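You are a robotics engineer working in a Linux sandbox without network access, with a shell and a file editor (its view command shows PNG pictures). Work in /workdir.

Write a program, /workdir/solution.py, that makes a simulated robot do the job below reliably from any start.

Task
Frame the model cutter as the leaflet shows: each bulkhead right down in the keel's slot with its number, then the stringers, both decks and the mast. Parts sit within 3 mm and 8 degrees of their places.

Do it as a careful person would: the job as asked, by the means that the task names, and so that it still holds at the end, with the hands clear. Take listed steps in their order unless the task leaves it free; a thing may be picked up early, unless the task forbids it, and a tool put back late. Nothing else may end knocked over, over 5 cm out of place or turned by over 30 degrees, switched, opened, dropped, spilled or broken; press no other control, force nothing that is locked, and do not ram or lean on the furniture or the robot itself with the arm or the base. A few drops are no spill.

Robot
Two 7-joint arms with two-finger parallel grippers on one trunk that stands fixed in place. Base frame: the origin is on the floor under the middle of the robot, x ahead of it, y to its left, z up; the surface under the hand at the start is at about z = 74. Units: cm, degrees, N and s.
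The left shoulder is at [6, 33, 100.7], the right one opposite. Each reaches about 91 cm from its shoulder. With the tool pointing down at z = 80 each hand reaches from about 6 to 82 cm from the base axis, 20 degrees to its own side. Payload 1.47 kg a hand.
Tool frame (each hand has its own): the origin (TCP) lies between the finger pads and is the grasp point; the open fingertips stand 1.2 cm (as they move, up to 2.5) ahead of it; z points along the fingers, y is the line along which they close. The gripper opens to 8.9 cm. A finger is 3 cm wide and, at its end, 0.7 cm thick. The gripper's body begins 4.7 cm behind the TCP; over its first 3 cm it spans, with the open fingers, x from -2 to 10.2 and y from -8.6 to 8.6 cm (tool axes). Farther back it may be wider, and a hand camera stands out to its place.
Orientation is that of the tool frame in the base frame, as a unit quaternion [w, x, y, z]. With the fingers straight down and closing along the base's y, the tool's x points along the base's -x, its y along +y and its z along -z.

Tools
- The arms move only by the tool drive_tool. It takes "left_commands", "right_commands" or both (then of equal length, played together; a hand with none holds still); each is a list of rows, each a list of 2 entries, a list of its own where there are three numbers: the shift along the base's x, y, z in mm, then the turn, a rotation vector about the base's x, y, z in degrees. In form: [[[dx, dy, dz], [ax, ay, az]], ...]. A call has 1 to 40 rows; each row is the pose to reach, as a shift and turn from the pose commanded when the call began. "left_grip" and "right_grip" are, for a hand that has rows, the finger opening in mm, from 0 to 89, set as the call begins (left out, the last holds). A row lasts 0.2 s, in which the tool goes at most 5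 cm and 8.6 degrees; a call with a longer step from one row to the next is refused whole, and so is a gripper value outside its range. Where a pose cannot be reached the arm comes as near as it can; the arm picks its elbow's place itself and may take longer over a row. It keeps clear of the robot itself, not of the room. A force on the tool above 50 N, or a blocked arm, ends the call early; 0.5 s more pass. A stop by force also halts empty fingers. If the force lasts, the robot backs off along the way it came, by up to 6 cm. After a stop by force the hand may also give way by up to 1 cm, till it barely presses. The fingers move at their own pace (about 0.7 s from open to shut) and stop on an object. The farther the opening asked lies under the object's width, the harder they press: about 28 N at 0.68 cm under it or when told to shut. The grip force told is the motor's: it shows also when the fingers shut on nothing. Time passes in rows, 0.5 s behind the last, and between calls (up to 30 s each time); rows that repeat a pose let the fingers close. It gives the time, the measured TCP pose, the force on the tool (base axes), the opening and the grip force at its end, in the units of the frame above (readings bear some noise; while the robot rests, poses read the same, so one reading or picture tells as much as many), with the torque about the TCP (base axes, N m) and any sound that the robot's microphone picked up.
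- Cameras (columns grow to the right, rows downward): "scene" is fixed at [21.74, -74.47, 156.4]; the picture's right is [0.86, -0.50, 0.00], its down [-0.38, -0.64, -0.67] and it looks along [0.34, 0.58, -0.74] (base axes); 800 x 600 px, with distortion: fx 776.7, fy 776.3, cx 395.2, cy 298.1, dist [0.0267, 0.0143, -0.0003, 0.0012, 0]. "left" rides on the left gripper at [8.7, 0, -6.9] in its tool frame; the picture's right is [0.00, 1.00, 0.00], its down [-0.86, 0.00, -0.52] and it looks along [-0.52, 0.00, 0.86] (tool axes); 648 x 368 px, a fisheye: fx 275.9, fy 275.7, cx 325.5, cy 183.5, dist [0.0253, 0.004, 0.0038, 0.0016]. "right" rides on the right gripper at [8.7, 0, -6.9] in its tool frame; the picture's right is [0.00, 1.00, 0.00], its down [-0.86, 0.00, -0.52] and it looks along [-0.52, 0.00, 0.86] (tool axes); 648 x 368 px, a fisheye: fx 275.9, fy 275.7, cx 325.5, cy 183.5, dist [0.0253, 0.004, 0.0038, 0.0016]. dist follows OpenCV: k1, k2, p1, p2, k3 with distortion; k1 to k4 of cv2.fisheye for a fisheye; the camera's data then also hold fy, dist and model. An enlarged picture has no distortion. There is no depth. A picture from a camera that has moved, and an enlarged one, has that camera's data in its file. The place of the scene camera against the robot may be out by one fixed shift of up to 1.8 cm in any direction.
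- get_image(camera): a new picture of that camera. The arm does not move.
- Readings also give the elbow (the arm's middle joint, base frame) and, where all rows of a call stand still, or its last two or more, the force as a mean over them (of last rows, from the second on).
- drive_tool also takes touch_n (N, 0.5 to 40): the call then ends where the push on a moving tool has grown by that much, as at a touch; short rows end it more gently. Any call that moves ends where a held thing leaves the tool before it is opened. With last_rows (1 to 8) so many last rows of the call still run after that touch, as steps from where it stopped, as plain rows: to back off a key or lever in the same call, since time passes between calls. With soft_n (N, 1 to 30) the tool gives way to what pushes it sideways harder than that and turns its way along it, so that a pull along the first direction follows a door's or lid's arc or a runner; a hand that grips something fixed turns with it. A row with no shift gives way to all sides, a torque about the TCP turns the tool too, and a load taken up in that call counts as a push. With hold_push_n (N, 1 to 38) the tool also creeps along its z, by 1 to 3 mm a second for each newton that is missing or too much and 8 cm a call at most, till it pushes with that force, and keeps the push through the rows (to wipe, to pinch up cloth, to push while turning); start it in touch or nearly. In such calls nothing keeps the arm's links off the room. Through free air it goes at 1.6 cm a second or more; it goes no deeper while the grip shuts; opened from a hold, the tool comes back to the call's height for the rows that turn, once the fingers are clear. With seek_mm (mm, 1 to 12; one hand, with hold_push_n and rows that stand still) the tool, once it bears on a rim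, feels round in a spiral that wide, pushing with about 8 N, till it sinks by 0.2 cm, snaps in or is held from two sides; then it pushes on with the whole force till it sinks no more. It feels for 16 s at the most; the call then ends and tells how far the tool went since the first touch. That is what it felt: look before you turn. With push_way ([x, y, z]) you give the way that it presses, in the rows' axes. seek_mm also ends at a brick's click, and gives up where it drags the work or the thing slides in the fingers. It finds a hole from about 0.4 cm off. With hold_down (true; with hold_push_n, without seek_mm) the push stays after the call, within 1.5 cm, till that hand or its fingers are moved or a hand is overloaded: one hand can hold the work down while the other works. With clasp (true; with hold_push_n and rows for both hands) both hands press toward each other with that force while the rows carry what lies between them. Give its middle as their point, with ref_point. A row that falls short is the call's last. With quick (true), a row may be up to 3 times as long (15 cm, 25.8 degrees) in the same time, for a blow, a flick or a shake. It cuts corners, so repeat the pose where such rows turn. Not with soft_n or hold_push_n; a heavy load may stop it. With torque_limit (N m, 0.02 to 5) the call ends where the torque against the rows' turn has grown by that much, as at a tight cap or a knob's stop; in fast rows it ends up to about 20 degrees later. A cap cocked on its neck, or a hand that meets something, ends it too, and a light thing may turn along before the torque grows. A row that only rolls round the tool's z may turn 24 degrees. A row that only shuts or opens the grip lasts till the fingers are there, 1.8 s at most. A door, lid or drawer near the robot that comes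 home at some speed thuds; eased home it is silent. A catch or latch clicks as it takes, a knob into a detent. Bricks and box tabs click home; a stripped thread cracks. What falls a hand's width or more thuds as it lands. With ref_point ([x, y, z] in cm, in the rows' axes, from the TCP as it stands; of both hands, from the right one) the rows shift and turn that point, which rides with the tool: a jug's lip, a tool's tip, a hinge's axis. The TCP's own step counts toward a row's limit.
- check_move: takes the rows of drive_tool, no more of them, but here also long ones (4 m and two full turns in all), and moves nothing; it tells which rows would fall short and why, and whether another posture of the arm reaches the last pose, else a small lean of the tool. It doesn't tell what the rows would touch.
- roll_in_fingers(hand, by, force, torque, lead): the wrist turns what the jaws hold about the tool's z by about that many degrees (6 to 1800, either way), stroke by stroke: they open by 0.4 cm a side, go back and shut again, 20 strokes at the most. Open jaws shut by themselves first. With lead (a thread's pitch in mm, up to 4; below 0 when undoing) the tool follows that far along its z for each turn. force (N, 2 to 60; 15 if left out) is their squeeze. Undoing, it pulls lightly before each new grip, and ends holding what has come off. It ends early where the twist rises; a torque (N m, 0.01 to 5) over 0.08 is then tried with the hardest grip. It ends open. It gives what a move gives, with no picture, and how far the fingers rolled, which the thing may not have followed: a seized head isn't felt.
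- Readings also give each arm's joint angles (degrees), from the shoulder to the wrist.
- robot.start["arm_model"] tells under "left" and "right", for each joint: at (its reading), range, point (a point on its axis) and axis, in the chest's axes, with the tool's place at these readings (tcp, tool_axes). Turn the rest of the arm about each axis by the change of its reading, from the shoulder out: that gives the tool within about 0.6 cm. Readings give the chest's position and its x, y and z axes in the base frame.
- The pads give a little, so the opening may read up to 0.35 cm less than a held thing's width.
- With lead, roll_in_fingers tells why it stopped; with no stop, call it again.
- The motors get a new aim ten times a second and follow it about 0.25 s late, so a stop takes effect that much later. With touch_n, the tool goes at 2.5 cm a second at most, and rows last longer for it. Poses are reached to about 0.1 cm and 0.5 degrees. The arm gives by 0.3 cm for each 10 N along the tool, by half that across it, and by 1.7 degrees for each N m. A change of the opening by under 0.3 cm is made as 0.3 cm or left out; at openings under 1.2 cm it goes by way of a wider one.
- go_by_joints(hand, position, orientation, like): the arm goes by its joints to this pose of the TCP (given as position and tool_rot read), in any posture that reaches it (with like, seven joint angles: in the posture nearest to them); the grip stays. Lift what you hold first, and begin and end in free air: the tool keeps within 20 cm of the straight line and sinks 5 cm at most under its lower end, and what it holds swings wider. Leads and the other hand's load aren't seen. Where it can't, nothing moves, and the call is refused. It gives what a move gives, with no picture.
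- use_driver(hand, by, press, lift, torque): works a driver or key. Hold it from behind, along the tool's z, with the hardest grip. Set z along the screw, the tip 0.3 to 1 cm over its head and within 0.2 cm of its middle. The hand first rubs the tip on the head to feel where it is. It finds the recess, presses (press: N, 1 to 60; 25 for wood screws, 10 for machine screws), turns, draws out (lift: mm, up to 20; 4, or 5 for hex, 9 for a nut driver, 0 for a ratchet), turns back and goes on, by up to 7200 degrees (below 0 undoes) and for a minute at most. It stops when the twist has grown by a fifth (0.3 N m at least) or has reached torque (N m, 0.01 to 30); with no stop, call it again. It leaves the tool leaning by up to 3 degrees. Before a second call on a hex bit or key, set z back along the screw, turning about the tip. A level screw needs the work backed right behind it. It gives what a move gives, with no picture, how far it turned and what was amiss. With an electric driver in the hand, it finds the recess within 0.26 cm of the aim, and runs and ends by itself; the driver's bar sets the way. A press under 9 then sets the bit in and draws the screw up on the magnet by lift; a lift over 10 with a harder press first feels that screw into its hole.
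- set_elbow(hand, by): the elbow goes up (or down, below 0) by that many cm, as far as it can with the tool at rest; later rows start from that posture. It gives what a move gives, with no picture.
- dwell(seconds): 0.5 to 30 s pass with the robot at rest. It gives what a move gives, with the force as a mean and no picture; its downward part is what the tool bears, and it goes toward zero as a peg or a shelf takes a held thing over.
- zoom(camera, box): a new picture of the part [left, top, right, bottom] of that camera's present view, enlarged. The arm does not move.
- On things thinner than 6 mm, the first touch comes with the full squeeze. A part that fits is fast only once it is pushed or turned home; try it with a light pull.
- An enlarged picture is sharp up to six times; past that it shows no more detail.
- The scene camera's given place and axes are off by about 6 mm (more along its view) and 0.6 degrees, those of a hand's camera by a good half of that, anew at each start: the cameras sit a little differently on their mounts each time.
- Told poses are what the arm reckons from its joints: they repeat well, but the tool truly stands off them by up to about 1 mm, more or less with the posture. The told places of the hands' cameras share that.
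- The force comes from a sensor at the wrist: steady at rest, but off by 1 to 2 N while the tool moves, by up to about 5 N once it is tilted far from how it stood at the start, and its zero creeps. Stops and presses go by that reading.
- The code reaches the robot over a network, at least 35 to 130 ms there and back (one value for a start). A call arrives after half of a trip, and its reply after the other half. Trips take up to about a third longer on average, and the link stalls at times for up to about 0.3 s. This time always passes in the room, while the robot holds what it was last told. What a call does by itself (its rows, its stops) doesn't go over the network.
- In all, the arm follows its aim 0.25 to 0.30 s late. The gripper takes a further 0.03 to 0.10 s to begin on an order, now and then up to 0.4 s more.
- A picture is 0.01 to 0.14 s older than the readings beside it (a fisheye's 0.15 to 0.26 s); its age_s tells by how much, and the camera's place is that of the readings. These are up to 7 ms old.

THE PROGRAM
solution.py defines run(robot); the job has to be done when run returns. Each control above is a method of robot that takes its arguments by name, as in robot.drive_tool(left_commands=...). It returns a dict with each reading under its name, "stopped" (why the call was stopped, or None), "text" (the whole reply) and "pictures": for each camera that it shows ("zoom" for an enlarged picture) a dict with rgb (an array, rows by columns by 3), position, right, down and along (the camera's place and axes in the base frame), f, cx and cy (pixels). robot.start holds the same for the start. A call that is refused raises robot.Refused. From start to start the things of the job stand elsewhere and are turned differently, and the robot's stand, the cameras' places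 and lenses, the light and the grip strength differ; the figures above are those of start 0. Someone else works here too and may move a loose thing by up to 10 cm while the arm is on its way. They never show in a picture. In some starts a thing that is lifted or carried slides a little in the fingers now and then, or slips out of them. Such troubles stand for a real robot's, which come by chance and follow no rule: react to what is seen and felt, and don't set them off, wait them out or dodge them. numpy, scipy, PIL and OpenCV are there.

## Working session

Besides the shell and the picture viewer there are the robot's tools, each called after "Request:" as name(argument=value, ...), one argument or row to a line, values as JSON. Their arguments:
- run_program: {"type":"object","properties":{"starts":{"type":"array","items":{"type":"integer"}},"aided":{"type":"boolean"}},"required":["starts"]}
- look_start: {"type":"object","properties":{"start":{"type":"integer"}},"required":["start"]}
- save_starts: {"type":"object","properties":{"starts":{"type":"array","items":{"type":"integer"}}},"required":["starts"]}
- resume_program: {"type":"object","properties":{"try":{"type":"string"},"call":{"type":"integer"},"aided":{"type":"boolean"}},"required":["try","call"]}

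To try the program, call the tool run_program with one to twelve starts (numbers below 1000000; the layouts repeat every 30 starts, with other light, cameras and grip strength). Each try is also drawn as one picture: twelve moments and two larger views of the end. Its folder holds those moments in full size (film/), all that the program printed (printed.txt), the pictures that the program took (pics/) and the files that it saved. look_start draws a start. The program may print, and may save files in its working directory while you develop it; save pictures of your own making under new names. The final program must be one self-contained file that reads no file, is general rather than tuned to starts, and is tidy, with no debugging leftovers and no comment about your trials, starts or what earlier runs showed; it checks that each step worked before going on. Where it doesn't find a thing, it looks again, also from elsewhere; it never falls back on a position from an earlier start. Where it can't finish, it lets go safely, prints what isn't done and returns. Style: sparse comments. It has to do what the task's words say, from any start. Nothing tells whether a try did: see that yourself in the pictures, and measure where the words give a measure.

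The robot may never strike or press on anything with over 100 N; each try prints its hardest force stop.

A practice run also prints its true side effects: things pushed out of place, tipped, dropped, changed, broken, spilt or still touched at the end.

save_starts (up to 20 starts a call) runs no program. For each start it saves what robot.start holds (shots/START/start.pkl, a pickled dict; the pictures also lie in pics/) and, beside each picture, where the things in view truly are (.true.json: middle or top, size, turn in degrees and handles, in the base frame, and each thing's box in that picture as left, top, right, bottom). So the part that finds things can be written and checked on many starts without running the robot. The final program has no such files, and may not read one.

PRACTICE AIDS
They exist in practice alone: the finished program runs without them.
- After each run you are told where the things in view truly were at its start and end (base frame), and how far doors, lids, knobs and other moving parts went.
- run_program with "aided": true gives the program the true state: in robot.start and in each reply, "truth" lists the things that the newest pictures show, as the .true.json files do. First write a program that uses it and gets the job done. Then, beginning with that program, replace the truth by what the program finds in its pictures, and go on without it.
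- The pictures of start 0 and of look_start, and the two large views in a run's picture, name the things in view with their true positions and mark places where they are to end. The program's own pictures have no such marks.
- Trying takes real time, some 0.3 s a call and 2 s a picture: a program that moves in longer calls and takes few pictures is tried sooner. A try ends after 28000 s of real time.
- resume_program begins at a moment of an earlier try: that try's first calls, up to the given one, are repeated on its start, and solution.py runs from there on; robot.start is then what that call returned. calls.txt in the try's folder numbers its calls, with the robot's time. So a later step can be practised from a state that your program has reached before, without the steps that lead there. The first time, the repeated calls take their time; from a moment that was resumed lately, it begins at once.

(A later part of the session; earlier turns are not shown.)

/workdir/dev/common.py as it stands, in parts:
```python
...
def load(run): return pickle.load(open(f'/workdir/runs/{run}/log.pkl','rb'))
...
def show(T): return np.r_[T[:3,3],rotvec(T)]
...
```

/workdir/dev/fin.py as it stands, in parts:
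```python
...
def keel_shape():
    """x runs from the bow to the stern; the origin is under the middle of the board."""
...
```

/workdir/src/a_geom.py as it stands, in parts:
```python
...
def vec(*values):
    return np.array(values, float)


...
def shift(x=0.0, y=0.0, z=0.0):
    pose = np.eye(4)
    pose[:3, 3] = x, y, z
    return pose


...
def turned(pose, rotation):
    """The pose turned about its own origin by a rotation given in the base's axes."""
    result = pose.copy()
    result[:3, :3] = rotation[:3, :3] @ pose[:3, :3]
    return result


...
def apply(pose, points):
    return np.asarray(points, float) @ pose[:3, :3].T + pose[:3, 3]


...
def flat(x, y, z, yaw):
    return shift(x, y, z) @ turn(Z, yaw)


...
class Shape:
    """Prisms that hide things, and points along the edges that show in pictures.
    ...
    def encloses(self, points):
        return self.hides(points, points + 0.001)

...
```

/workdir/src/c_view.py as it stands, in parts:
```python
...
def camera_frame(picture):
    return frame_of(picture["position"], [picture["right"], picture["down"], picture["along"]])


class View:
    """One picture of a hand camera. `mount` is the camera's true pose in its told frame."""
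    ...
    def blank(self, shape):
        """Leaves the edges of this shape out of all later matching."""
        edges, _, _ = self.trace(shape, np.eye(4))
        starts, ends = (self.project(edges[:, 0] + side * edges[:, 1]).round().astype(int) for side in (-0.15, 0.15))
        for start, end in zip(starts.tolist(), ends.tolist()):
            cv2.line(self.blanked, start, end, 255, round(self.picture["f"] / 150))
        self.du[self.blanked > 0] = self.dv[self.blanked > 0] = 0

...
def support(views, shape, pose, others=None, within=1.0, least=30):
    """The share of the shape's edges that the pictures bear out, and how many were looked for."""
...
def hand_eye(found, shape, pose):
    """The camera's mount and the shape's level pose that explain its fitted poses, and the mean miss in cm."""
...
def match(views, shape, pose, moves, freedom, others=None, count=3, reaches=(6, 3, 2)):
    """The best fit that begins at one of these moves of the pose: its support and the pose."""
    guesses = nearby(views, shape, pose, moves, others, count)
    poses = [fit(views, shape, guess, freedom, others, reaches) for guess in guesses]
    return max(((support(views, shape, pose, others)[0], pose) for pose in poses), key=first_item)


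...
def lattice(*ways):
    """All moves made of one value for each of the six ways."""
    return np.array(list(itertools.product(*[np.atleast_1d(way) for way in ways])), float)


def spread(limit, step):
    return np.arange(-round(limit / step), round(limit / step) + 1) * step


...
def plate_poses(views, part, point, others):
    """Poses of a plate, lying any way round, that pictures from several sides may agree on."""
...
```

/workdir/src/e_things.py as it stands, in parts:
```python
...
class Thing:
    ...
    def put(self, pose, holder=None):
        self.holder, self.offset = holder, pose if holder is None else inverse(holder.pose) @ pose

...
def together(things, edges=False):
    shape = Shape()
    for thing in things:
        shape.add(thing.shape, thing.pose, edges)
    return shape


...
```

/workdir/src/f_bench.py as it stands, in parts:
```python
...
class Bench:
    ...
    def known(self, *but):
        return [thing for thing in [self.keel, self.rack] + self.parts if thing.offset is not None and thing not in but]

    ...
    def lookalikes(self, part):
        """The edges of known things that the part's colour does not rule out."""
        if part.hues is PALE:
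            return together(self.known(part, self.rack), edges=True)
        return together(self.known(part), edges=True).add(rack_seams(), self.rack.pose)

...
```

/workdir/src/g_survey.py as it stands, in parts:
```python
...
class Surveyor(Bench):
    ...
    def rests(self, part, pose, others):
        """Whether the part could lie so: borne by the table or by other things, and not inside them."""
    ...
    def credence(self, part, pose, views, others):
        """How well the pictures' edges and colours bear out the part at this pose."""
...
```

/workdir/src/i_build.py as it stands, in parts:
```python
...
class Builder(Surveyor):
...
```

```bash
cd /workdir; cat src/c_view.py
```

```text
# ---------------------------------------------------------------- pictures and model fitting

LOOSE = vec(1.5, 1.5, 1.5, 12, 12, 12)


def sample(image, uv):
    uv = np.asarray(uv, np.float32)
    count = uv.size // 2
    padded = np.zeros((-(-max(count, 1) // 1024) * 1024, 2), np.float32)
    padded[:count] = uv.reshape(-1, 2)
    values = cv2.remap(image, padded.reshape(-1, 1024, 2), None, cv2.INTER_LINEAR)
    return values.reshape(len(padded), -1)[:count].reshape(uv.shape[:-1] + image.shape[2:])


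def pixels(lens, local):
    """Projects points given in the camera's frame."""
    if lens.get("model") == "fisheye":
        radius = np.hypot(local[..., 0], local[..., 1]) + 1e-9
        angle = np.arctan2(radius, local[..., 2])
        scale = angle * (1 + sum(k * angle ** (2 * n + 2) for n, k in enumerate(lens["dist"]))) / radius
    else:
        scale = 1 / np.maximum(local[..., 2], 1e-3)
    return np.stack([lens["cx"] + lens["f"] * local[..., 0] * scale,
                     lens["cy"] + lens.get("fy", lens["f"]) * local[..., 1] * scale], -1)


def redness(rgb):
    """High for mahogany; low for the mat, the table and the pale wood."""
    r, g, b = np.moveaxis(np.log(rgb + 6), -1, 0)
    return r - 1.6 * g + 0.6 * b


def warmth(rgb):
    """High for wood; low for the mat, for paper and for paint."""
    return np.log((rgb[..., 0] + 3) / (rgb[..., 2] + 3))


def timber(rgb, hues):
    """Where the colour is that of wood with a redness in this range; glare bleaches it."""
    return (warmth(rgb) > np.where(rgb[..., 0] > 248, 0.33, 0.68)) & (redness(rgb) > hues[0]) & (redness(rgb) < hues[1])


def camera_frame(picture):
    return frame_of(picture["position"], [picture["right"], picture["down"], picture["along"]])


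class View:
    """One picture of a hand camera. `mount` is the camera's true pose in its told frame."""

    def __init__(self, picture, told, mount, screen):
        self.picture, self.told, self.mount, self.screen = picture, told, mount, screen
        self.rgb = picture["rgb"].astype(np.float32)
        smooth = cv2.GaussianBlur(self.rgb, (0, 0), 0.8)
        self.du = cv2.Scharr(smooth, cv2.CV_32F, 1, 0, scale=1 / 32)
        self.dv = cv2.Scharr(smooth, cv2.CV_32F, 0, 1, scale=1 / 32)
        self.grain = max(0.35, float(np.median(np.linalg.norm(self.du[::3, ::3], axis=2))))
        self.blanked = np.zeros(self.rgb.shape[:2], np.uint8)

    @property
    def pose(self):
        return self.told @ self.mount

    def project(self, points):
        return pixels(self.picture, apply(inverse(self.pose), points))

    def covers(self, uv, margin=5):
        rows, columns = self.rgb.shape[:2]
        inside = np.all((uv > margin) & (uv < (columns - 1 - margin, rows - 1 - margin)), -1)
        if self.picture.get("model") == "fisheye":
            inside &= np.hypot(uv[..., 0] - self.picture["cx"], uv[..., 1] - self.picture["cy"]) < 0.46 * columns
        return inside & (sample(self.blanked, uv) == 0)

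    def blank(self, shape):
        """Leaves the edges of this shape out of all later matching."""
        edges, _, _ = self.trace(shape, np.eye(4))
        starts, ends = (self.project(edges[:, 0] + side * edges[:, 1]).round().astype(int) for side in (-0.15, 0.15))
        for start, end in zip(starts.tolist(), ends.tolist()):
            cv2.line(self.blanked, start, end, 255, round(self.picture["f"] / 150))
        self.du[self.blanked > 0] = self.dv[self.blanked > 0] = 0

    def edges_of(self, hues):
        """The gradients beside wood of these hues, squared as complex numbers and in units of the grain."""
        wood = cv2.medianBlur(np.uint8(timber(cv2.blur(self.rgb, (3, 3)), hues)), 7)
        return ((self.du + 1j * self.dv) ** 2).sum(2) / self.grain ** 2 * cv2.dilate(wood, np.ones((7, 7), np.uint8))

    def shows(self, points, others=None):
        shown = self.covers(self.project(points))
        for screen in (self.screen, others):
            if screen is not None:
                shown[shown] = ~screen.hides(points[shown], self.pose[:3, 3])
        return shown

    def trace(self, shape, pose, others=None):
        """The shape's edges that show here: their rows, pixels and normals in the picture."""
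        edges = shape.seen(apply(inverse(pose), self.pose[:3, 3]))
        edges = edges[self.shows(apply(pose, lifted(edges)), others)]
        uv = self.project(apply(pose, edges[:, 0]))
        along = unit(self.project(apply(pose, edges[:, 0] + 0.01 * edges[:, 1])) - uv)
        return edges, uv, along[:, ::-1] * (1, -1)

    def strength(self, uv, normal):
        """Contrast across an edge of this direction, in units of the picture's grain."""
        du, dv = sample(self.du, uv), sample(self.dv, uv)
        nu, nv = normal[..., :1].astype(np.float32), normal[..., 1:].astype(np.float32)
        across = np.linalg.norm(du * nu + dv * nv, axis=-1)
        along = np.linalg.norm(dv * nu - du * nv, axis=-1)
        return np.maximum(across - along, 0) / self.grain

    def snap(self, uv, normal, reach):
        """How far along its normal each point is from an edge of the picture, and how clear that edge is."""
        steps = np.arange(-reach - 0.5, reach + 1, 0.5)
        profile = self.strength(uv[:, None] + steps[:, None] * normal[:, None], normal[:, None])
        before, here, after = profile[:, :-2], profile[:, 1:-1], profile[:, 2:]
        clear = here ** 2 / (here ** 2 + 16) * ((here >= before) & (here > after) & (here > 2))
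        rank = clear * (here + 1e-3) ** 0.25 * np.exp(-(steps[1:-1] / reach) ** 2)
        best = (np.arange(len(uv)), rank.argmax(1))
        fraction = 0.5 * (after - before)[best] / (2 * here - before - after + 1e-6)[best]
        return steps[1:-1][best[1]] + 0.5 * np.clip(fraction, -1, 1), clear[best]


def solve(residuals, x, prior, scale):
    """Robust Gauss-Newton; residuals(x) gives the misses in pixels and their weights."""
    for _ in range(5):
        miss, weight = residuals(x)
        slope = np.stack([(residuals(x + 1e-4 * e)[0] - miss) / 1e-4 for e in np.eye(len(x))], 1)
        weight = weight / (1 + (miss / scale) ** 2) ** 2 * 0.1
        normal = slope.T @ (slope * weight[:, None]) + np.diag(prior ** -2.0)
        x = x - np.linalg.solve(normal, slope.T @ (weight * miss) + x * prior ** -2.0)
    return x


def pairs(view, shape, pose, others, reach):
    edges, uv, normal = view.trace(shape, pose, others)
    offset, weight = view.snap(uv, normal, reach)
    return edges[:, 0], normal, (uv * normal).sum(1) + offset, weight


def fit(views, shape, pose, freedom, others=None, reaches=(6, 3, 2)):
    """Moves the pose onto the pictures' edges; `freedom` is the spread allowed in each of its six ways."""
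    freedom = np.asarray(freedom, float)
    ways = np.eye(6)[freedom > 0]
    x = np.zeros(len(ways))
    for reach in reaches:
        found = [pairs(view, shape, pose @ twist(x @ ways), others, reach) for view in views]

        def residuals(x):
            moved = pose @ twist(x @ ways)
            return (np.concatenate([(view.project(apply(moved, points)) * normal).sum(1) - target
                                    for view, (points, normal, target, _) in zip(views, found)]),
                    np.concatenate([weight for *_, weight in found]))

        x = solve(residuals, x, freedom[freedom > 0], reach / 2)
    return pose @ twist(x @ ways)


def support(views, shape, pose, others=None, within=1.0, least=30):
    """The share of the shape's edges that the pictures bear out, and how many were looked for."""
    hits = []
    for view in views:
        _, uv, normal = view.trace(shape, pose, others)
        offset, weight = view.snap(uv, normal, max(within, 2))
        hits.append((np.abs(offset) < within) & (weight > 0.3))
    hits = np.concatenate(hits)
    return hits.sum() / max(len(hits), least), len(hits)


def hand_eye(found, shape, pose):
    """The camera's mount and the shape's level pose that explain its fitted poses, and the mean miss in cm."""
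    seen = [view.trace(shape, fitted)[0][::10, 0] for view, fitted in found]

    def misses(x):
        return np.concatenate([apply(view.told @ twist(x[:6]) @ inverse(view.pose) @ fitted, points)
                               - apply(pose @ flat(x[6], x[7], 0, x[8]), points)
                               for (view, fitted), points in zip(found, seen)])

    x = least_squares(lambda x: np.r_[misses(x).ravel(), 0.3 * x[:6]], np.zeros(9)).x
    return twist(x[:6]), pose @ flat(x[6], x[7], 0, x[8]), np.linalg.norm(misses(x), axis=1).mean()


def nearby(views, shape, pose, moves, others=None, count=3):
    """The poses, among these moves of the given one, whose edges lie best on the pictures'."""
    poses, places, strengths = pose @ np.array([twist(move) for move in moves]), [], []
    for view in views:
        edges, _, normal = view.trace(shape, pose, others)
        some = slice(None, None, 1 + len(edges) // 250)
        points, normal = edges[some, 0], normal[some]
        uv = view.project(points @ poses[:, :3, :3].transpose(0, 2, 1) + poses[:, None, :3, 3])
        places.append(uv)
        strengths.append(np.max([view.strength(uv + side * normal, normal) for side in (-1.5, 0, 1.5)], 0))
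    uv, strength = np.concatenate(places, 1), np.concatenate(strengths, 1)
    score, best = (strength / (strength + 6)).sum(1), []
    while len(best) < count and score.max() > 3:
        best.append(score.argmax())
        score[np.linalg.norm(uv - uv[best[-1]], axis=2).mean(1) < 4] = 0
    return [poses[k] for k in best] or [pose]


def match(views, shape, pose, moves, freedom, others=None, count=3, reaches=(6, 3, 2)):
    """The best fit that begins at one of these moves of the pose: its support and the pose."""
    guesses = nearby(views, shape, pose, moves, others, count)
    poses = [fit(views, shape, guess, freedom, others, reaches) for guess in guesses]
    return max(((support(views, shape, pose, others)[0], pose) for pose in poses), key=first_item)


def settle(views, shape, pose, moves, freedom, others=None, reaches=(6, 3, 2)):
    """Like `match`, but it leaves the given pose only for a clearly better one."""
    still = match(views, shape, pose, np.zeros((1, 6)), freedom, others, 1, reaches)
    moved = match(views, shape, pose, moves, freedom, others, 4, reaches)
    return moved if moved[0] > still[0] + 0.06 else still


def lattice(*ways):
    """All moves made of one value for each of the six ways."""
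    return np.array(list(itertools.product(*[np.atleast_1d(way) for way in ways])), float)


def spread(limit, step):
    return np.arange(-round(limit / step), round(limit / step) + 1) * step


def edge_maps(image):
    """How clearly an edge runs through each cell, for normals 15 degrees apart."""
    dx, dy = (cv2.Scharr(image, cv2.CV_32F, *way, scale=1 / 32) for way in ((0, 1), (1, 0)))
    xx, xy, yy = (dx * dx).sum(2), (dx * dy).sum(2), (dy * dy).sum(2)
    maps = []
    for angle in np.radians(np.arange(0, 180, 15)):
        c, s = float(np.cos(angle)), float(np.sin(angle))
        across = np.abs(xx * c * c + 2 * xy * c * s + yy * s * s)
        strength = np.maximum(np.sqrt(across) - 1.5 * np.sqrt(np.abs(xx + yy - across)), 0)
        clear = cv2.dilate(strength / (strength + 8), np.ones((2, 2), np.uint8))
        maps.append(clear - 0.5 * cv2.blur(clear, (15, 15)))
    return maps * 2


def mahogany_maps(image, cell):
    """How clearly mahogany ends in each cell, for outward normals 15 degrees apart."""
    red = cv2.GaussianBlur(redness(image), (0, 0), 0.7)
    maps = []
    for angle in np.radians(np.arange(0, 360, 15)):
        inside, outside = (cv2.warpAffine(red, np.c_[np.eye(2), offset / cell * vec(np.sin(angle), np.cos(angle))],
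                                          red.shape[::-1]) for offset in (0.4, -0.9))
        maps.append(np.tanh((inside - outside) / 0.15))
    return maps


def sweep(view, shape, rest, region, others=None, count=5):
    """Likely poses of a shape that lies as `rest`, anywhere in the region and turned any way."""
    lying = Shape().add(shape, rest)
    edges = lying.edges[(lying.edges[:, 2:, 2].max(1) > 0.99) & ~lying.hides(lifted(lying.edges), 1000 * Z)]
    normals = np.cross(edges[:, 1], Z)
    normals *= np.where((normals * edges[:, 2:].sum(1)).sum(1) < 0, -1, 1)[:, None]
    chosen = np.random.default_rng(0).permutation(len(edges))
    if shape.mahogany:
        chosen = chosen[~lying.hides((edges[:, 0] + normals)[chosen] * (1, 1, 0), 1000 * Z)]
    points, normals = edges[chosen[:120], 0], normals[chosen[:120]]
    radius = np.linalg.norm(points[:, :2], axis=1).max()
    cell = np.clip(radius / 40, 0.17, 0.4)
    rim = int(radius / cell) + 2
    xs, ys = (np.arange(low - rim * cell, high + rim * cell, cell) for low, high in region)
    bands, maps = np.round(points[:, 2] / 0.8), {}
    for band in set(bands):
        ground = np.stack(np.broadcast_arrays(xs[:, None], ys[None], np.median(points[bands == band, 2])), -1)
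        image = cv2.GaussianBlur(sample(view.rgb, view.project(ground)), (0, 0), 0.5)
        coarse = ground[1::3, 1::3]
        free = view.shows(coarse.reshape(-1, 3), others).reshape(coarse.shape[:2]).astype(np.float32)
        free = cv2.resize(cv2.erode(free, np.ones((3, 3), np.uint8)), image.shape[1::-1])
        maps[band] = [layer * free for layer in (mahogany_maps(image, cell) if shape.mahogany else edge_maps(image))]
    size = len(xs) - 2 * rim, len(ys) - 2 * rim
    peaks = []
    for yaw in np.arange(0, 360, np.degrees(2 * cell / radius)):
        corners = np.round(apply(turn(Z, yaw), points)[:, :2] / cell).astype(int) + rim
        bins = np.round((np.degrees(np.arctan2(normals[:, 1], normals[:, 0])) + yaw) / 15).astype(int) % 24
        score = np.zeros(size, np.float32)
        for (i, j), band, k in zip(corners, bands, bins):
            score += maps[band][k][i:i + size[0], j:j + size[1]]
        for _ in range(3):
            i, j = np.unravel_index(score.argmax(), size)
            peaks.append((score[i, j] / len(points), xs[i + rim], ys[j + rim], yaw))
            score[max(i - rim, 0):i + rim, max(j - rim, 0):j + rim] = 0
    best = []
    for score, x, y, yaw in sorted(peaks, reverse=True):
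        if len(best) < count and all(np.hypot(x - a, y - b) > radius or abs(wrap(yaw - c)) > 20 for _, a, b, c in best):
            best.append((score, x, y, yaw))
    return [(score, flat(x, y, 0, yaw) @ rest) for score, x, y, yaw in best]


def sphere(count, symmetries):
    """Directions all round, without those from which a shape with these symmetries looks the same."""
    k = np.arange(count) + 0.5
    z = 1 - 2 * k / count
    kept = np.zeros((0, 3))
    for direction in np.c_[np.sqrt(1 - z * z) * np.cos(2.4 * k), np.sqrt(1 - z * z) * np.sin(2.4 * k), z]:
        if all((kept @ symmetry[:3, :3] @ direction).max(initial=-1) < 1 - 3.5 / count for symmetry in symmetries):
            kept = np.r_[kept, [direction]]
    return kept


def clear_edges(view, hues, uv, size):
    """How clearly an edge of such wood runs within `size` pixels of these, for normals 15 degrees apart."""
    gradients, maps = view.edges_of(hues), []
    for angle in np.radians(np.arange(0, 180, 15)):
        across = np.abs(np.abs(gradients) + (gradients * np.exp(-2j * angle)).real).astype(np.float32) / 2
        strength = np.maximum(np.sqrt(across) - 2 * np.sqrt(np.abs(np.abs(gradients) - across)), 0)
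        clear = sample(cv2.dilate(strength ** 2 / (strength ** 2 + 25), np.ones((size, size), np.uint8)), uv)
        maps.append((100 * (clear - 0.6 * cv2.blur(clear, (13, 13)))).astype(np.int16))
    return maps


def scan(view, part, point, count=30):
    """Likely poses of a part that lies any way round, on or a little over the table near the point."""
    eye, middle = view.pose[:3, 3], part.middle
    radius, distance = np.linalg.norm(part.corners - middle, axis=1).max(), np.linalg.norm(point - eye)
    camera = turned(view.pose, swivel(view.pose[:3, 2], point - eye))
    cell = np.clip(radius / 27, 0.16, 0.3) / distance
    rim, size = int(1.4 * radius / distance / cell) + 2, 2 * int(0.36 / cell)
    steps = (np.arange(size + 2 * rim) - size / 2 - rim) * cell
    offsets = np.stack(np.broadcast_arrays(steps[:, None], steps[None], 0), -1)
    angles = np.linalg.norm(offsets, axis=-1, keepdims=True)
    rays = (np.sin(angles) * unit(offsets) + np.cos(angles) * Z) @ camera[:3, :3].T
    maps = clear_edges(view, part.hues, view.project(eye + rays), int(0.9 * cell * view.picture["f"]) * 2 + 1)
    rays = rays[rim:-rim, rim:-rim]
    ranges = {}
    for far in distance * 1.11 ** np.arange(-3, 4):
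        possible = np.abs(eye[2] + far * rays[..., 2] - TABLE - 5.3) < 5.3 + 0.05 * far
        rows, columns = np.nonzero(possible)
        if len(rows) > 50:
            window = slice(rows.min(), rows.max() + 1), slice(columns.min(), columns.max() + 1)
            ranges[far] = window, possible[window]
    peaks = []
    for direction in sphere(150, part.symmetries):
        facing = swivel(direction, -Z)
        edges = part.shape.seen(middle + distance * direction)
        if len(edges) < 20:
            continue
        local, along = apply(facing, edges[:, 0] - middle), apply(facing, edges[:, 1]) @ (1, 1j, 0)
        lengths = np.cumsum(np.abs(along))
        some = np.searchsorted(lengths, (np.arange(44) + 0.5) / 44 * lengths[-1])
        points, normals = local[some] @ (1, 1j, 0) * distance / (distance + local[some, 2]), 1j * along[some]
        bulk = (0.5 + cv2.contourArea(cv2.convexHull(np.float32(local[:, :2]))) / radius ** 2) ** 0.3
        for roll in np.arange(0, 360, np.clip(45 / radius, 3, 12)):
            spin = np.exp(1j * np.radians(roll))
            layers = [maps[k] for k in np.round(np.angle(normals * spin, deg=True) / 15).astype(int) % 12]
            for far, ((rows, columns), possible) in ranges.items():
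                cells = points * spin / far / cell + (rim + rows.start + 0.5) + 1j * (rim + columns.start + 0.5)
                score = np.zeros(possible.shape, np.int16)
                for layer, i, j in zip(layers, cells.real.astype(int).tolist(), cells.imag.astype(int).tolist()):
                    score += layer[i:i + len(score), j:j + score.shape[1]]
                score *= possible
                best = np.unravel_index(score.argmax(), score.shape)
                peaks.append((score[best] * bulk, rays[rows, columns][best], far, roll, facing))
    poses = []
    for _, ray, far, roll, facing in sorted(peaks, key=first_item, reverse=True)[:3000]:
        pose = turned(camera, swivel(camera[:3, 2], ray)) @ shift(z=far) @ turn(Z, roll) @ facing @ shift(*-middle)
        alike = [other for known_ray, other in poses if known_ray @ ray > np.cos(1.5 / distance)]
        if len(alike) < 5 and all(gap(pose, other)[1] > 25 for other in alike):
            poses.append((ray, pose))
        if len(poses) == count:
            break
    return [pose for _, pose in poses]


def evidence(views, shape, pose, others, within=1.5):
    share, count = support(views, shape, pose, others, within)
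    return (share - 0.3) * count


def plate_poses(views, part, point, others):
    """Poses of a plate, lying any way round, that pictures from several sides may agree on."""
    shape = part.shape
    for view in views:
        poses = [fit([view], shape, pose, LOOSE, None, (12, 6, 3)) for pose in scan(view, part, point)]
        for pose in sorted(poses, key=lambda pose: -evidence([view], shape, pose, None))[:6]:
            ray = pose[:3, :3].T @ unit(apply(pose, part.middle) - view.pose[:3, 3])
            for other in views:
                if other is not view:
                    guess = nearby([other], shape, pose, spread(4, 0.1)[:, None] * np.r_[ray, 0, 0, 0], None, 1)[0]
                    yield fit(views, shape, guess, LOOSE, others, (12, 6, 3, 2))


class Strips:
    """How clearly a strip of wood runs along each line of an enlarged picture, by the line's angle and offset."""

    def __init__(self, view, hues, halves):
        self.view, self.centre, self.reach = view, (len(view.rgb) - 1) / 2 * (1 + 1j), len(view.rgb)
        gradients = view.edges_of(hues)
        v, u = np.nonzero(np.abs(gradients) > 9)
        points, gradients = u + 1j * v - self.centre, gradients[v, u]
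        sizes, votes = np.abs(gradients), np.zeros((720, 2 * self.reach), np.float32)
        for k, spin in enumerate(np.exp(-1j * np.radians(np.arange(720) / 2))):
            near = (gradients * spin ** 2).real > 0.96 * sizes
            offsets = np.round((points[near] * spin).real).astype(int) + self.reach
            votes[k] = np.bincount(offsets, sizes[near] / (sizes[near] + 25), 2 * self.reach)
        self.score = np.max([np.minimum(np.roll(votes, half, 1), np.roll(votes, -half, 1)) for half in halves], 0)
        self.score = cv2.GaussianBlur(self.score, (0, 0), 1)

    def along(self, starts, ends):
        """The scores of the lines through these pairs of points in space."""
        a, b = (self.view.project(points) @ (1, 1j) - self.centre for points in (starts, ends))
        angle = np.angle(1j * (b - a)) % (2 * np.pi)
        return sample(self.score, np.stack([(a * np.exp(-1j * angle)).real + self.reach, 2 * np.degrees(angle)], -1))

    def best(self, count):
        """The clearest strips, each as the normal of its plane through the camera."""
        score, lens = self.score[:360].copy(), self.view.picture
        for _ in range(count):
            angle, offset = np.unravel_index(score.argmax(), score.shape)
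            score[max(angle - 5, 0):angle + 6, max(offset - 7, 0):offset + 8] = 0
            ends = self.centre + (offset - self.reach + 1j * vec(-150, 150)) * np.exp(1j * np.radians(angle / 2))
            rays = np.c_[ends.real - lens["cx"], ends.imag - lens["cy"], [lens["f"]] * 2]
            yield self.view.pose[:3, :3] @ unit(np.cross(*rays))


def rod_lines(strips, point, slopes, count):
    """Lines with these slopes that pass near the point and along a strip in each picture, as frames' x axes."""
    slopes, offsets, lines = np.radians(slopes)[:, None, None], spread(9, 0.15)[:, None], []
    for own in strips:
        for normal in own.best(12):
            flatwise = unit(np.cross(Z, normal))
            ways = np.cos(slopes) * flatwise + np.sin(slopes) * np.cross(normal, flatwise)
            middles = point - (point - own.view.pose[:3, 3]) @ normal * normal + offsets * np.cross(normal, ways)
            score = np.sum([np.sqrt(strip.along(middles - 4 * ways, middles + 4 * ways)) for strip in strips], 0)
            best = np.unravel_index(score.argmax(), score.shape)
            way = ways[best[0], 0]
            lines.append((score[best], frame_of(middles[best], [way, unit(np.cross(Z, way)), unit(Z - way[2] * way)])))
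    kept = []
    for _, line in sorted(lines, key=first_item, reverse=True):
        if all(np.abs(apply(inverse(line) @ other, [-6 * X, 6 * X])[:, 1:]).max() > 0.4 for other in kept):
            kept.append(line)
    return kept[:count]


def rod_poses(views, part, point, others):
    """Poses of a rod, lying any way round, that pictures from several sides may agree on."""
    shape, axis, strips = part.shape, part.axis, []
    for view in views:
        scale = view.picture["f"] / np.linalg.norm(point - view.pose[:3, 3])
        strips.append(Strips(view, part.hues, range(int(0.3 * scale), int(1.0 * scale))))
    lines = rod_lines(strips, point, spread(27, 0.6), 10) + rod_lines(strips, point, 90.3 + spread(63, 1), 4)
    for line, spin in itertools.product(lines, (np.eye(4), turn(Z, 180) if part.painted.any() else turn(X, 90))):
        pose = line @ spin @ swivel(axis, X) @ shift(*-part.middle)
        for within in (5, 1.5):
            pose = max((pose @ shift(*x * axis) for x in spread(15, 1.5)),
                       key=lambda pose: evidence(views, shape, pose, None, within))
            pose = fit(views, shape, pose, LOOSE * (1 - np.r_[axis, 0, 0, 0]), others, (8, 4))
        pose = nearby(views, shape, pose, spread(2.5, 0.05)[:, None] * np.r_[axis, 0, 0, 0], others, 1)[0]
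        yield fit(views, shape, pose, LOOSE, others, (6, 3, 2))
```

```bash
cd /workdir; cat runs/034_start88/pics/092_zoom.json; python3 - <<'E'
import cv2,numpy as np
ims=[cv2.imread(f'runs/034_start88/pics/{n}_zoom.png') for n in ('092','096','100')]
print([i.shape for i in ims])
cv2.imwrite('dev/m.png',np.hstack(ims))
E
cat src/b_models.py | cut -c1-200
```

```text
{"position": [73.98, 0.28, 102.67], "right": [0.0024, -1.0, 0.0025], "down": [-0.8554, -0.0008, 0.518], "along": [-0.518, -0.0034, -0.8554], "f": 602.8, "cx": 326.8, "cy": 364.5, "age_s": 0.176}[(648, 648, 3), (648, 648, 3), (648, 648, 3)]


# ---------------------------------------------------------------- the kit

TABLE = 74.0
DECK_LEVEL = 9.2

# Number: width, height and fullness of the section.
BULKHEADS = {1: (4.8, 5.6, 1.3), 2: (7.2, 6.1, 1.55), 3: (9.0, 6.4, 1.9), 4: (10.0, 6.4, 2.3), 5: (10.6, 6.4, 2.5),
             6: (10.3, 6.4, 2.3), 7: (9.6, 6.3, 1.95), 8: (8.4, 6.0, 1.7), 9: (6.6, 5.5, 1.5)}

# Outlines of the numbers on the keel's board, in tenths of a millimetre.
DIGITS = {
    1: "-16,101 -68,69 -74,29 -25,67 -16,63 -17,-77 -21,-84 -71,-81 -71,-111 70,-111 72,-106 75,-81 26,-84 23,-78 "
       "24,103",
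    2: "-37,97 -61,78 -70,57 -77,44 -35,43 -21,69 5,72 23,63 29,39 19,18 -62,-59 -74,-83 -77,-111 68,-111 71,-106 "
       "73,-77 -16,-79 -32,-76 -14,-57 42,-10 59,10 67,31 66,64 52,86 30,98 -1,103",
    3: "-15,104 -47,95 -65,77 -76,53 -70,49 -36,47 -27,67 -10,74 7,73 19,65 26,48 22,26 6,15 -25,14 -25,-21 -17,-17 "
       "10,-20 25,-30 31,-45 28,-65 14,-78 -7,-81 -27,-74 -41,-49 -65,-52 -86,-48 -65,-87 -47,-102 -22,-110 11,-111 "
       "47,-101 69,-73 69,-33 51,-11 23,-3 60,21 66,55 58,79 40,95 17,103",
    4: "16,65 16,46 16,-36 11,-38 -54,-39 -48,-33 | 12,102 6,99 -82,-36 -83,-60 -78,-67 13,-66 17,-71 15,-110 "
       "21,-110 56,-113 52,-64 85,-70 83,-36 54,-40 54,98 49,102",
    5: "-62,102 -69,-17 -32,-15 -12,0 15,-1 33,-20 35,-50 26,-71 5,-81 -23,-76 -36,-54 -80,-56 -68,-77 -54,-96 "
       "-29,-109 9,-111 40,-103 61,-86 74,-62 75,-17 61,11 36,28 -2,32 -31,13 -26,69 -21,74 63,73 63,78 67,102",
    6: "-4,-3 21,-9 33,-34 29,-63 17,-76 5,-80 -10,-79 -25,-68 -33,-41 -28,-15 | 11,103 -26,98 -53,77 -69,41 -74,-3 "
       "-71,-45 -59,-79 -37,-102 -8,-111 24,-109 47,-98 63,-79 72,-48 68,-11 47,15 21,24 -8,23 -36,2 -38,11 -28,52 "
       "-12,70 13,71 30,52 69,55 57,76 42,93",
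    7: "64,102 -62,102 -75,107 -72,74 -73,69 13,69 35,72 -27,-31 -44,-107 -39,-111 -5,-111 0,-107 4,-70 21,-15 70,69 "
       "72,104",
    8: "-11,-13 16,-15 32,-31 32,-66 16,-84 -16,-84 -32,-68 -35,-37 -26,-22 | -16,75 10,76 27,63 28,28 12,13 -13,14 "
       "-28,28 -29,59 | -14,103 -49,91 -67,69 -70,43 -63,21 -36,0 -64,-18 -74,-40 -74,-64 -66,-84 -49,-100 -20,-110 "
       "20,-110 53,-98 72,-72 72,-32 56,-10 33,-3 65,25 68,59 56,83 33,99",
    9: "-6,72 17,67 32,37 27,5 2,-8 -21,-2 -33,20 -32,51 -21,66 | -15,102 -43,93 -62,76 -72,53 -72,10 -56,-20 "
       "-30,-35 7,-34 40,-6 29,-51 21,-69 4,-80 -20,-79 -34,-58 -70,-62 -65,-77 -47,-101 -21,-110 8,-111 38,-100 "
       "61,-70 71,-28 70,32 61,64 46,87 21,100",
}


def slot_of(number):
    return 4.0 * number - 20


def cut(middle, width, mouth, floor):
    """A chamfered slot in an outline that runs to the right."""
    left, right, throat = middle - width / 2, middle + width / 2, mouth - 0.225
    return [(left - 0.15, mouth), (left, throat), (left, floor), (right, floor), (right, throat), (right + 0.15, mouth)]


def keel_shape():
    """x runs from the bow to the stern; the origin is under the middle of the board."""
    bow = [(-15.5, 1.6), (-17.25, 2.0), (-19.0, 3.2), (-20.2, 5.6), (-20.7, 9.2), (-19.0, 9.2), (-17.6, 7.0)]
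    slots = [corner for number in BULKHEADS for corner in cut(slot_of(number), 0.536, 7.0, 5.0)]
    stern = [(17.6, 7.0), (18.6, 9.2), (20.0, 9.2), (20.0, 8.0), (18.5, 1.6)]
    shape = Shape().prism(bow + slots + stern, -0.25, 0.25, "xz")
    shape.prism(rectangle(-21.5, 21.5, -6.79, 6.79), 0, 1.48, rims=(1,), sides=0)
    shape.block(rectangle(-15.2, 18.2, -1.2, 1.2), 1.4, 2.4)
    shape.prism(rectangle(-2.8, -1.2, -0.8, 0.8), 7.0, 8.6).mark(circle(-2, 0, 0.45), shift(z=8.6))
    for number, text in DIGITS.items():
        for loop in text.split("|"):
            outline = np.array([pair.split(",") for pair in loop.split()], float) / 100
            shape.mark(outline, shift(slot_of(number), -5.2, 1.62))
    return shape


def bulkhead_shape(number):
    """The origin is the middle of the top edge; y is across the faces."""
    width, height, fullness = BULKHEADS[number]
    angles = np.linspace(0, np.pi / 2, 9)
    side = zip(0.8 + (width / 2 - 0.8) * np.cos(angles) ** (2 / fullness), -height * np.sin(angles) ** (2 / fullness))
    notch = cut(2.8, 0.87, 0, -0.7) if 3 <= number <= 7 else []
    slot = [(0.418, -height), (0.268, 0.225 - height), (0.268, -4.2)]
    shape = Shape(0.15).prism(mirrored(notch + list(side) + slot), -0.25, 0.25, "xz", sides=3)
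    if number in (2, 8):
        shape.prism(rectangle(-0.9, 0.9, -0.25, 0.25), 0, 0.4, rims=())
        shape.mark(rectangle(-0.8, 0.8, -0.15, 0.15), shift(z=0.6))
    return shape


def rack_shape():
    shape = Shape(0.3, mahogany=True)
    shape.prism(rectangle(-17.49, 17.49, -6.18, 6.18), 0, 0.74, rims=(1,), sides=0)
    for row, side in itertools.product((-4.8, 0, 4.8), (-1, 1)):
        shape.prism(rectangle(-17, 17, row + 0.33 * side, row + 0.9 * side), 0.7, 2.26, rims=(1,), sides=0)
    shape.prism(rectangle(17.5, 20.4, 3.4, 6.2), 0, 0.74, rims=(1,), sides=0)
    return shape.prism(circle(19, 4.8, 0.9), 0.7, 3.4, rims=(1,))


def rack_seams():
    """The rack's fainter edges: round its base and along the feet of its rails."""
    shape = Shape(0.3).mark(rectangle(-17.49, 17.49, -6.18, 6.18), shift(z=0.02))
    for row, side in itertools.product((-4.8, 0, 4.8), (-1, 1)):
        shape.mark(rectangle(-17.02, 17.02, row + 0.31 * side, row + 0.92 * side), shift(z=0.76))
    return shape


def stringer_shape():
    return Shape(0.35, 10, mahogany=True).prism(rectangle(-9.5, 9.5, -0.4, 0.4), 0, 1.4)


def deck_shape(half_outline, house):
    """x points to the stern; the origin is in the underside."""
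    outline = half_outline + [(x, -y) for x, y in reversed(half_outline)]
    shape = Shape(0.15).prism(outline, 0, 0.3, rims=(1,), sides=0).mark(outline, turn(X, 180))
    shape.prism(rectangle(house - 1.85, house + 1.85, -1.4, 1.4), 0.3, 1.8)
    for x, y in itertools.product(house + vec(-0.925, 0, 0.925), (-0.6, 0.6)):
        shape.mark(rectangle(x - 0.25, x + 0.25, y - 0.4, y + 0.4), shift(z=1.82))
    return shape


def mast_shape():
    """The origin is the middle of the foot."""
    shape = Shape(0.3).prism(circle(0, 0, 0.4, 24), 0, 11.6, rims=(-1,))
    return shape.block(circle(0, 0, 0.35), 11.6, 13).prism(circle(0, 0, 0.31, 24), 13, 15, rims=(1,))
```

View /workdir/dev/m.png

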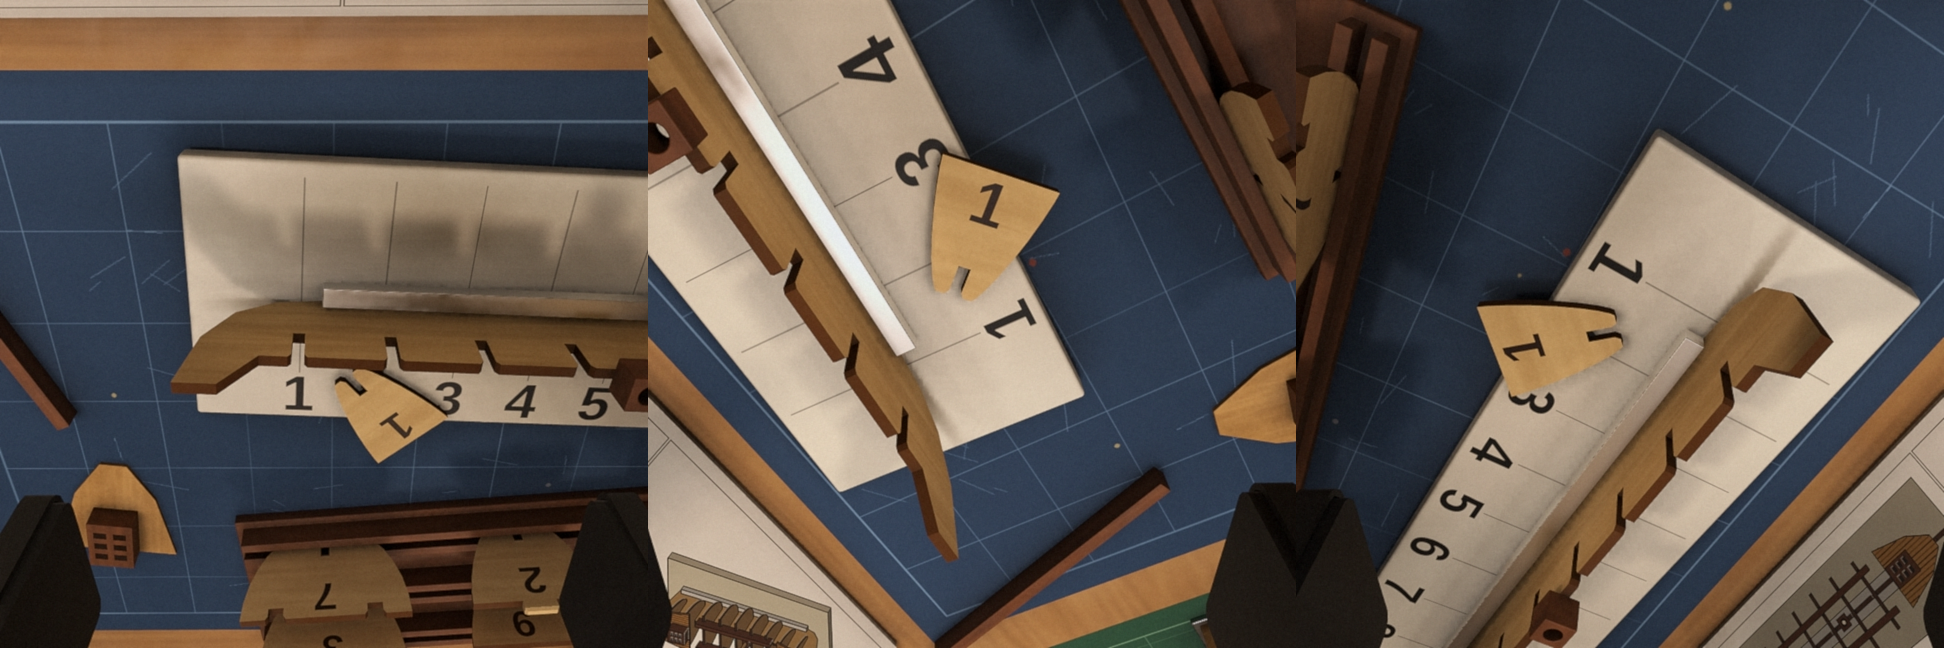

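```bash
cd /workdir; sed -n 117,261p src/a_geom.py; cat > dev/r88.py <<'E'
exec(open('/workdir/dev/common.py').read())
def note(*a): print('   ',*[np.round(x,2) if isinstance(x,(float,np.ndarray)) else x for x in a])
LOG=[]
D='/workdir/runs/034_start88/pics/'
mount=np.eye(4)
def pv(n):
    p=json.load(open(D+f'{n:03d}_zoom.json')); p['rgb']=cv2.imread(D+f'{n:03d}_zoom.png')[...,::-1].copy()
    return View(p,camera_frame(p),mount,Shape())
keel=keel_shape(); K=flat(60.4,-14.6,74,-93)
found=[]
for n in (32,36,40,43):
    v=pv(n); s,p=match([v],keel,K,lattice(spread(1.6,.1),spread(1.6,.1),(-.5,0,.5),0,0,0),(1,1,1,1,1,2)); print(n,s); found.append((v,p))
m,K,miss=hand_eye(found,keel,K); print(show(m),show(K),miss); mount[:]=m
pickle.dump((m,K),open('/workdir/dev/r88.pkl','wb'))
E
python3 dev/r88.py
```

```text
# ---------------------------------------------------------------- edge models

PLANES = {"xy": np.eye(4), "xz": turn(X, 90), "yz": turn(Z, 90) @ turn(X, 90)}


def rectangle(x0, x1, y0, y1):
    return [(x0, y0), (x1, y0), (x1, y1), (x0, y1)]


def circle(x, y, radius, corners=16):
    angles = np.arange(corners) * 2 * np.pi / corners
    return np.c_[x + radius * np.cos(angles), y + radius * np.sin(angles)]


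def mirrored(half):
    return list(half) + [(-x, y) for x, y in reversed(list(half))]


def anticlockwise(outline):
    a = np.array(outline, float)
    b = np.roll(a, -1, axis=0)
    return a if np.sum(a[:, 0] * b[:, 1] - a[:, 1] * b[:, 0]) > 0 else a[::-1]


def vertices(frame, outline, low, high):
    return np.concatenate([apply(frame, np.c_[outline, np.full(len(outline), level)]) for level in (low, high)])


class Shape:
    """Prisms that hide things, and points along the edges that show in pictures.

    A row of `edges` holds a point, the edge's direction and the normals of its two faces.
    """

    def __init__(self, spacing=0.2, least=1, mahogany=False):
        self.spacing, self.least, self.mahogany = spacing, least, mahogany
        self.edges = np.zeros((0, 4, 3))
        self.solids = []

    def _edge(self, a, b, first, second, weight=1):
        count = max(self.least, round(weight * np.linalg.norm(b - a) / self.spacing))
        rows = np.empty((count, 4, 3))
        rows[:, 0] = a + (np.arange(count)[:, None] + 0.5) / count * (b - a)
        rows[:, 1:] = unit(b - a), first, second
        return rows

    def _take(self, rows, pose):
        rows = rows @ pose[:3, :3].T
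        rows[:, 0] += pose[:3, 3]
        self.edges = np.concatenate([self.edges, rows])

    def prism(self, outline, low, high, plane="xy", rims=(-1, 1), sides=1):
        outline = anticlockwise(outline)
        self.solids.append((PLANES[plane], outline, low, high))
        a = np.c_[outline, np.zeros(len(outline))]
        b = np.roll(a, -1, axis=0)
        out = np.cross(unit(b - a), Z)
        rows = [np.zeros((0, 4, 3))]
        for k in range(len(a)):
            for side in rims:
                level = Z * (high if side > 0 else low)
                rows.append(self._edge(a[k] + level, b[k] + level, side * Z, out[k]))
            if sides:
                rows.append(self._edge(a[k] + Z * low, a[k] + Z * high, out[k - 1], out[k], sides))
        self._take(np.concatenate(rows), PLANES[plane])
        return self

    def block(self, outline, low, high, plane="xy"):
        return self.prism(outline, low, high, plane, rims=(), sides=0)

    def mark(self, outline, pose):
        """An outline drawn on the face whose frame is `pose`."""
        a = np.c_[outline, np.zeros(len(outline))]
        self._take(np.concatenate([self._edge(p, q, Z, Z) for p, q in zip(a, np.roll(a, -1, axis=0))]), pose)
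        return self

    def add(self, other, pose=np.eye(4), edges=True):
        self.solids += [(pose @ frame, outline, low, high) for frame, outline, low, high in other.solids]
        if edges:
            self._take(other.edges, pose)
        return self

    def across(self, axis):
        """The shape with only those edges that run across the axis."""
        shape = Shape().add(self)
        shape.edges = self.edges[np.abs(self.edges[:, 1] @ axis) < 0.5]
        return shape

    def corners(self):
        return np.concatenate([vertices(*solid) for solid in self.solids])

    def surface(self, spacing=0.45):
        """Points all over the solids."""
        points = []
        for frame, outline, low, high in self.solids:
            rim = np.concatenate([np.linspace(a, b, int(np.linalg.norm(b - a) / spacing) + 1, endpoint=False)
                                  for a, b in zip(outline, np.roll(outline, -1, axis=0))])
            grid = itertools.product(*[np.arange(a, b, spacing) for a, b in zip(outline.min(0), outline.max(0))])
            face = [point for point in grid if cv2.pointPolygonTest(np.float32(outline), point, False) > 0]
            layers = [(rim, z) for z in np.linspace(low, high, int((high - low) / spacing) + 2)]
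            points += [apply(frame, np.c_[layer, np.full(len(layer), z)])
                       for layer, z in layers + [(face, low), (face, high)] if len(layer)]
        return np.concatenate(points)

    def hides(self, points, eye):
        """Which points cannot be seen from the eye."""
        hidden = np.zeros(len(points), bool)
        for frame, outline, low, high in self.solids:
            back = inverse(frame)
            start = apply(back, points)
            ray = apply(back, eye) - start + 1e-9
            t0 = (np.r_[outline.min(0), low] - start) / ray
            t1 = (np.r_[outline.max(0), high] - start) / ray
            enter = np.maximum(np.minimum(t0, t1).max(1), 0)
            leave = np.minimum(np.maximum(t0, t1).min(1), 1)
            near = np.flatnonzero((enter < leave) & ~hidden)
            if not len(near):
                continue
            a = (start[near] + (enter[near, None] + 1e-6) * ray[near])[:, None, :2]
            d = ((leave - enter)[near, None] * ray[near])[:, None, :2]
            side, to = np.roll(outline, -1, axis=0) - outline, outline - a
            det = d[..., 0] * side[:, 1] - d[..., 1] * side[:, 0] + 1e-15
            along = (to[..., 0] * side[:, 1] - to[..., 1] * side[:, 0]) / det
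            across = (to[..., 0] * d[..., 1] - to[..., 1] * d[..., 0]) / det
            crossed = (across >= 0) & (across < 1) & (along > 0)
            hidden[near] = (crossed.sum(1) % 2 == 1) | (crossed & (along < 1)).any(1)
        return hidden

    def encloses(self, points):
        return self.hides(points, points + 0.001)

    def seen(self, eye):
        """The rows of `edges` that show from the eye."""
        edges = self.edges
        ray = unit(eye - edges[:, 0])
        first, second = (ray * edges[:, 2]).sum(1), (ray * edges[:, 3]).sum(1)
        bend = (edges[:, 2] * edges[:, 3]).sum(1)
        rim = first * second <= 0
        crease = (np.minimum(first, second) > 0.13) & ((bend < 0.85) | (bend > 0.99999))
        edges = edges[(rim | crease) & (np.abs((ray * edges[:, 1]).sum(1)) < 0.95)]
        return edges[~self.hides(lifted(edges), eye)]


def lifted(edges):
    return edges[:, 0] + 0.01 * (edges[:, 2] + edges[:, 3])
32 0.9715346534653465
36 0.9727748691099476
40 0.9696132596685083
43 0.9786381842456608
[-0.107 -0.282  0.336 -0.405  0.205  0.143] [ 60.378 -14.551  74.     -0.     -0.    -92.601] 0.020667044522560744
```

```bash
cd /workdir; cat > dev/r88b.py <<'E'
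exec(open('/workdir/dev/common.py').read())
def note(*a): print('   ',*[np.round(x,2) if isinstance(x,(float,np.ndarray)) else x for x in a])
LOG=[]
D='/workdir/runs/034_start88/pics/'
mount,K=pickle.load(open('/workdir/dev/r88.pkl','rb'))
def pv(n):
    p=json.load(open(D+f'{n:03d}_zoom.json')); p['rgb']=cv2.imread(D+f'{n:03d}_zoom.png')[...,::-1].copy()
    return View(p,camera_frame(p),mount,Shape())
class R: start=pickle.load(open('/workdir/shots/28/start.pkl','rb'))
b=Builder(R); b.keel.put(K); b.rack.put(flat(40.7,-12.0,74,-85))
part=b.bulkheads[0]
views=[pv(n) for n in (92,96,100)]
for v in views: v.blank(b.lookalikes(part))
others=together(b.known(part)); point=vec(61,1.4,80)
ims=[]
for pose in plate_poses(views,part,point,others):
    pts=apply(pose,part.cloud)
    print(show(shift(*apply(pose,part.middle))@turned(np.eye(4),pose)),support(views,part.shape,pose,others,1.5),b.rests(part,pose,others),b.credence(part,pose,views,others),others.encloses(pts).mean())
E
time python3 dev/r88b.py
```

```text
[ 55.125  -2.707  75.826 -44.698 -97.948  98.715] (np.float64(0.8781725888324873), 591) True 0.8781725888324873 0.0
[ 55.125  -2.707  75.826 -44.701 -97.946  98.719] (np.float64(0.8764805414551607), 591) True 0.8764805414551607 0.0
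[ 54.271  -2.712  74.645  49.028  12.284 -70.999] (np.float64(0.34796238244514105), 319) False 0 0.2098092643051771
[ 53.528  -2.797  73.638  49.034   8.255 -68.721] (np.float64(0.2997658079625293), 427) False 0 0.0
[ 45.008  -0.052  76.117 -73.149 -22.743 -43.753] (np.float64(0.20113314447592068), 353) False 0 0.329700272479564
[ 51.033  -0.072  81.715 -74.398 -17.5   -44.203] (np.float64(0.2674825174825175), 572) False 0 0.0
[ 53.677  -2.688  73.66   50.895   8.281 -63.521] (np.float64(0.3287292817679558), 362) False 0 0.021798365122615803
[ 53.88   -2.688  73.809  54.424   4.254 -63.96 ] (np.float64(0.31626506024096385), 332) False 0 0.0326975476839237
[ 55.125  -2.707  75.825 -44.66  -97.903  98.741] (np.float64(0.8779661016949153), 590) True 0.8779661016949153 0.0
[ 55.125  -2.707  75.826 -44.675 -97.897  98.752] (np.float64(0.8779661016949153), 590) True 0.8779661016949153 0.0
[ 55.125  -2.707  75.825  83.54  -38.113 -38.066] (np.float64(0.8779661016949153), 590) True 0.8779661016949153 0.0
[ 55.131  -2.703  75.828  83.352 -38.094 -38.094] (np.float64(0.8762711864406779), 590) True 0.8762711864406779 0.0
[ 55.125  -2.707  75.826  83.559 -38.232 -37.955] (np.float64(0.8781725888324873), 591) True 0.8781725888324873 0.0
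[ 55.125  -2.707  75.826  83.559 -38.232 -37.955] (np.float64(0.8781725888324873), 591) True 0.8781725888324873 0.0
[ 54.731  -3.483  77.505 140.966 -47.588 -36.097] (np.float64(0.35658914728682173), 516) True 0.35658914728682173 0.08174386920980926
[ 55.155  -1.408  72.8   129.72  -41.832 -41.552] (np.float64(0.6), 160) False 0 0.16893732970027248
[  54.749   -3.503   77.577  -49.703 -141.465   35.991] (np.float64(0.34502923976608185), 513) True 0.34502923976608185 0.07084468664850137
[  55.141   -1.417   72.827  -43.206 -132.967   49.102] (np.float64(0.5806451612903226), 155) False 0 0.17438692098092642
[ 55.125  -2.707  75.826  83.569 -38.199 -37.976] (np.float64(0.8781725888324873), 591) True 0.8781725888324873 0.0
[ 55.125  -2.707  75.826  83.58  -38.19  -37.991] (np.float64(0.8781725888324873), 591) True 0.8781725888324873 0.0
[ 68.437   1.74   85.652  66.426 142.327  85.059] (np.float64(0.29549902152641877), 511) False 0 0.0
[ 68.001   1.328  86.089  65.495 142.105  84.364] (np.float64(0.36645962732919257), 483) False 0 0.0
[  55.153   -2.452   75.17   -52.932 -116.812   72.614] (np.float64(0.48034934497816595), 458) False 0 0.3242506811989101
[  55.173   -2.427   75.122  -53.82  -113.996   76.674] (np.float64(0.5154867256637168), 452) False 0 0.3760217983651226
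[ 55.125  -2.707  75.826  83.56  -38.213 -37.968] (np.float64(0.8781725888324873), 591) True 0.8781725888324873 0.0
[ 55.125  -2.707  75.826  83.56  -38.213 -37.968] (np.float64(0.8781725888324873), 591) True 0.8781725888324873 0.0
[ 55.125  -2.707  75.826  83.554 -38.213 -37.964] (np.float64(0.8781725888324873), 591) True 0.8781725888324873 0.0
[ 55.125  -2.707  75.826  83.554 -38.213 -37.964] (np.float64(0.8781725888324873), 591) True 0.8781725888324873 0.0
[ 54.975  -1.527  77.799  22.673 -60.586   7.285] (np.float64(0.3724007561436673), 529) True 0 0.0
[ 55.059  -1.974  77.124  24.365 -60.279   5.403] (np.float64(0.3466666666666667), 450) True 0.3466666666666667 0.08446866485013624
[ 54.998  -1.582  77.661  25.521 -60.709   7.507] (np.float64(0.3474747474747475), 495) True 0 0.0
[ 54.98   -1.558  77.713  24.528 -60.269   7.473] (np.float64(0.3407707910750507), 493) True 0 0.0
[ 61.767  -4.387  73.875 -63.007 -88.08  -88.354] (np.float64(0.0), 0) False 0 0.4768392370572207
[ 62.053  -4.844  73.154 -63.007 -88.08  -88.354] (np.float64(0.0), 0) False 0 0.3024523160762943
[ 64.024  -3.32   85.105   0.891 -68.551 -93.292] (np.float64(0.29876543209876544), 405) False 0 0.0
[ 64.162  -3.719  84.92    3.71  -66.043 -92.488] (np.float64(0.2958715596330275), 436) False 0 0.0
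real	0m13.787s
user	0m13.834s
sys	0m0.131s
```

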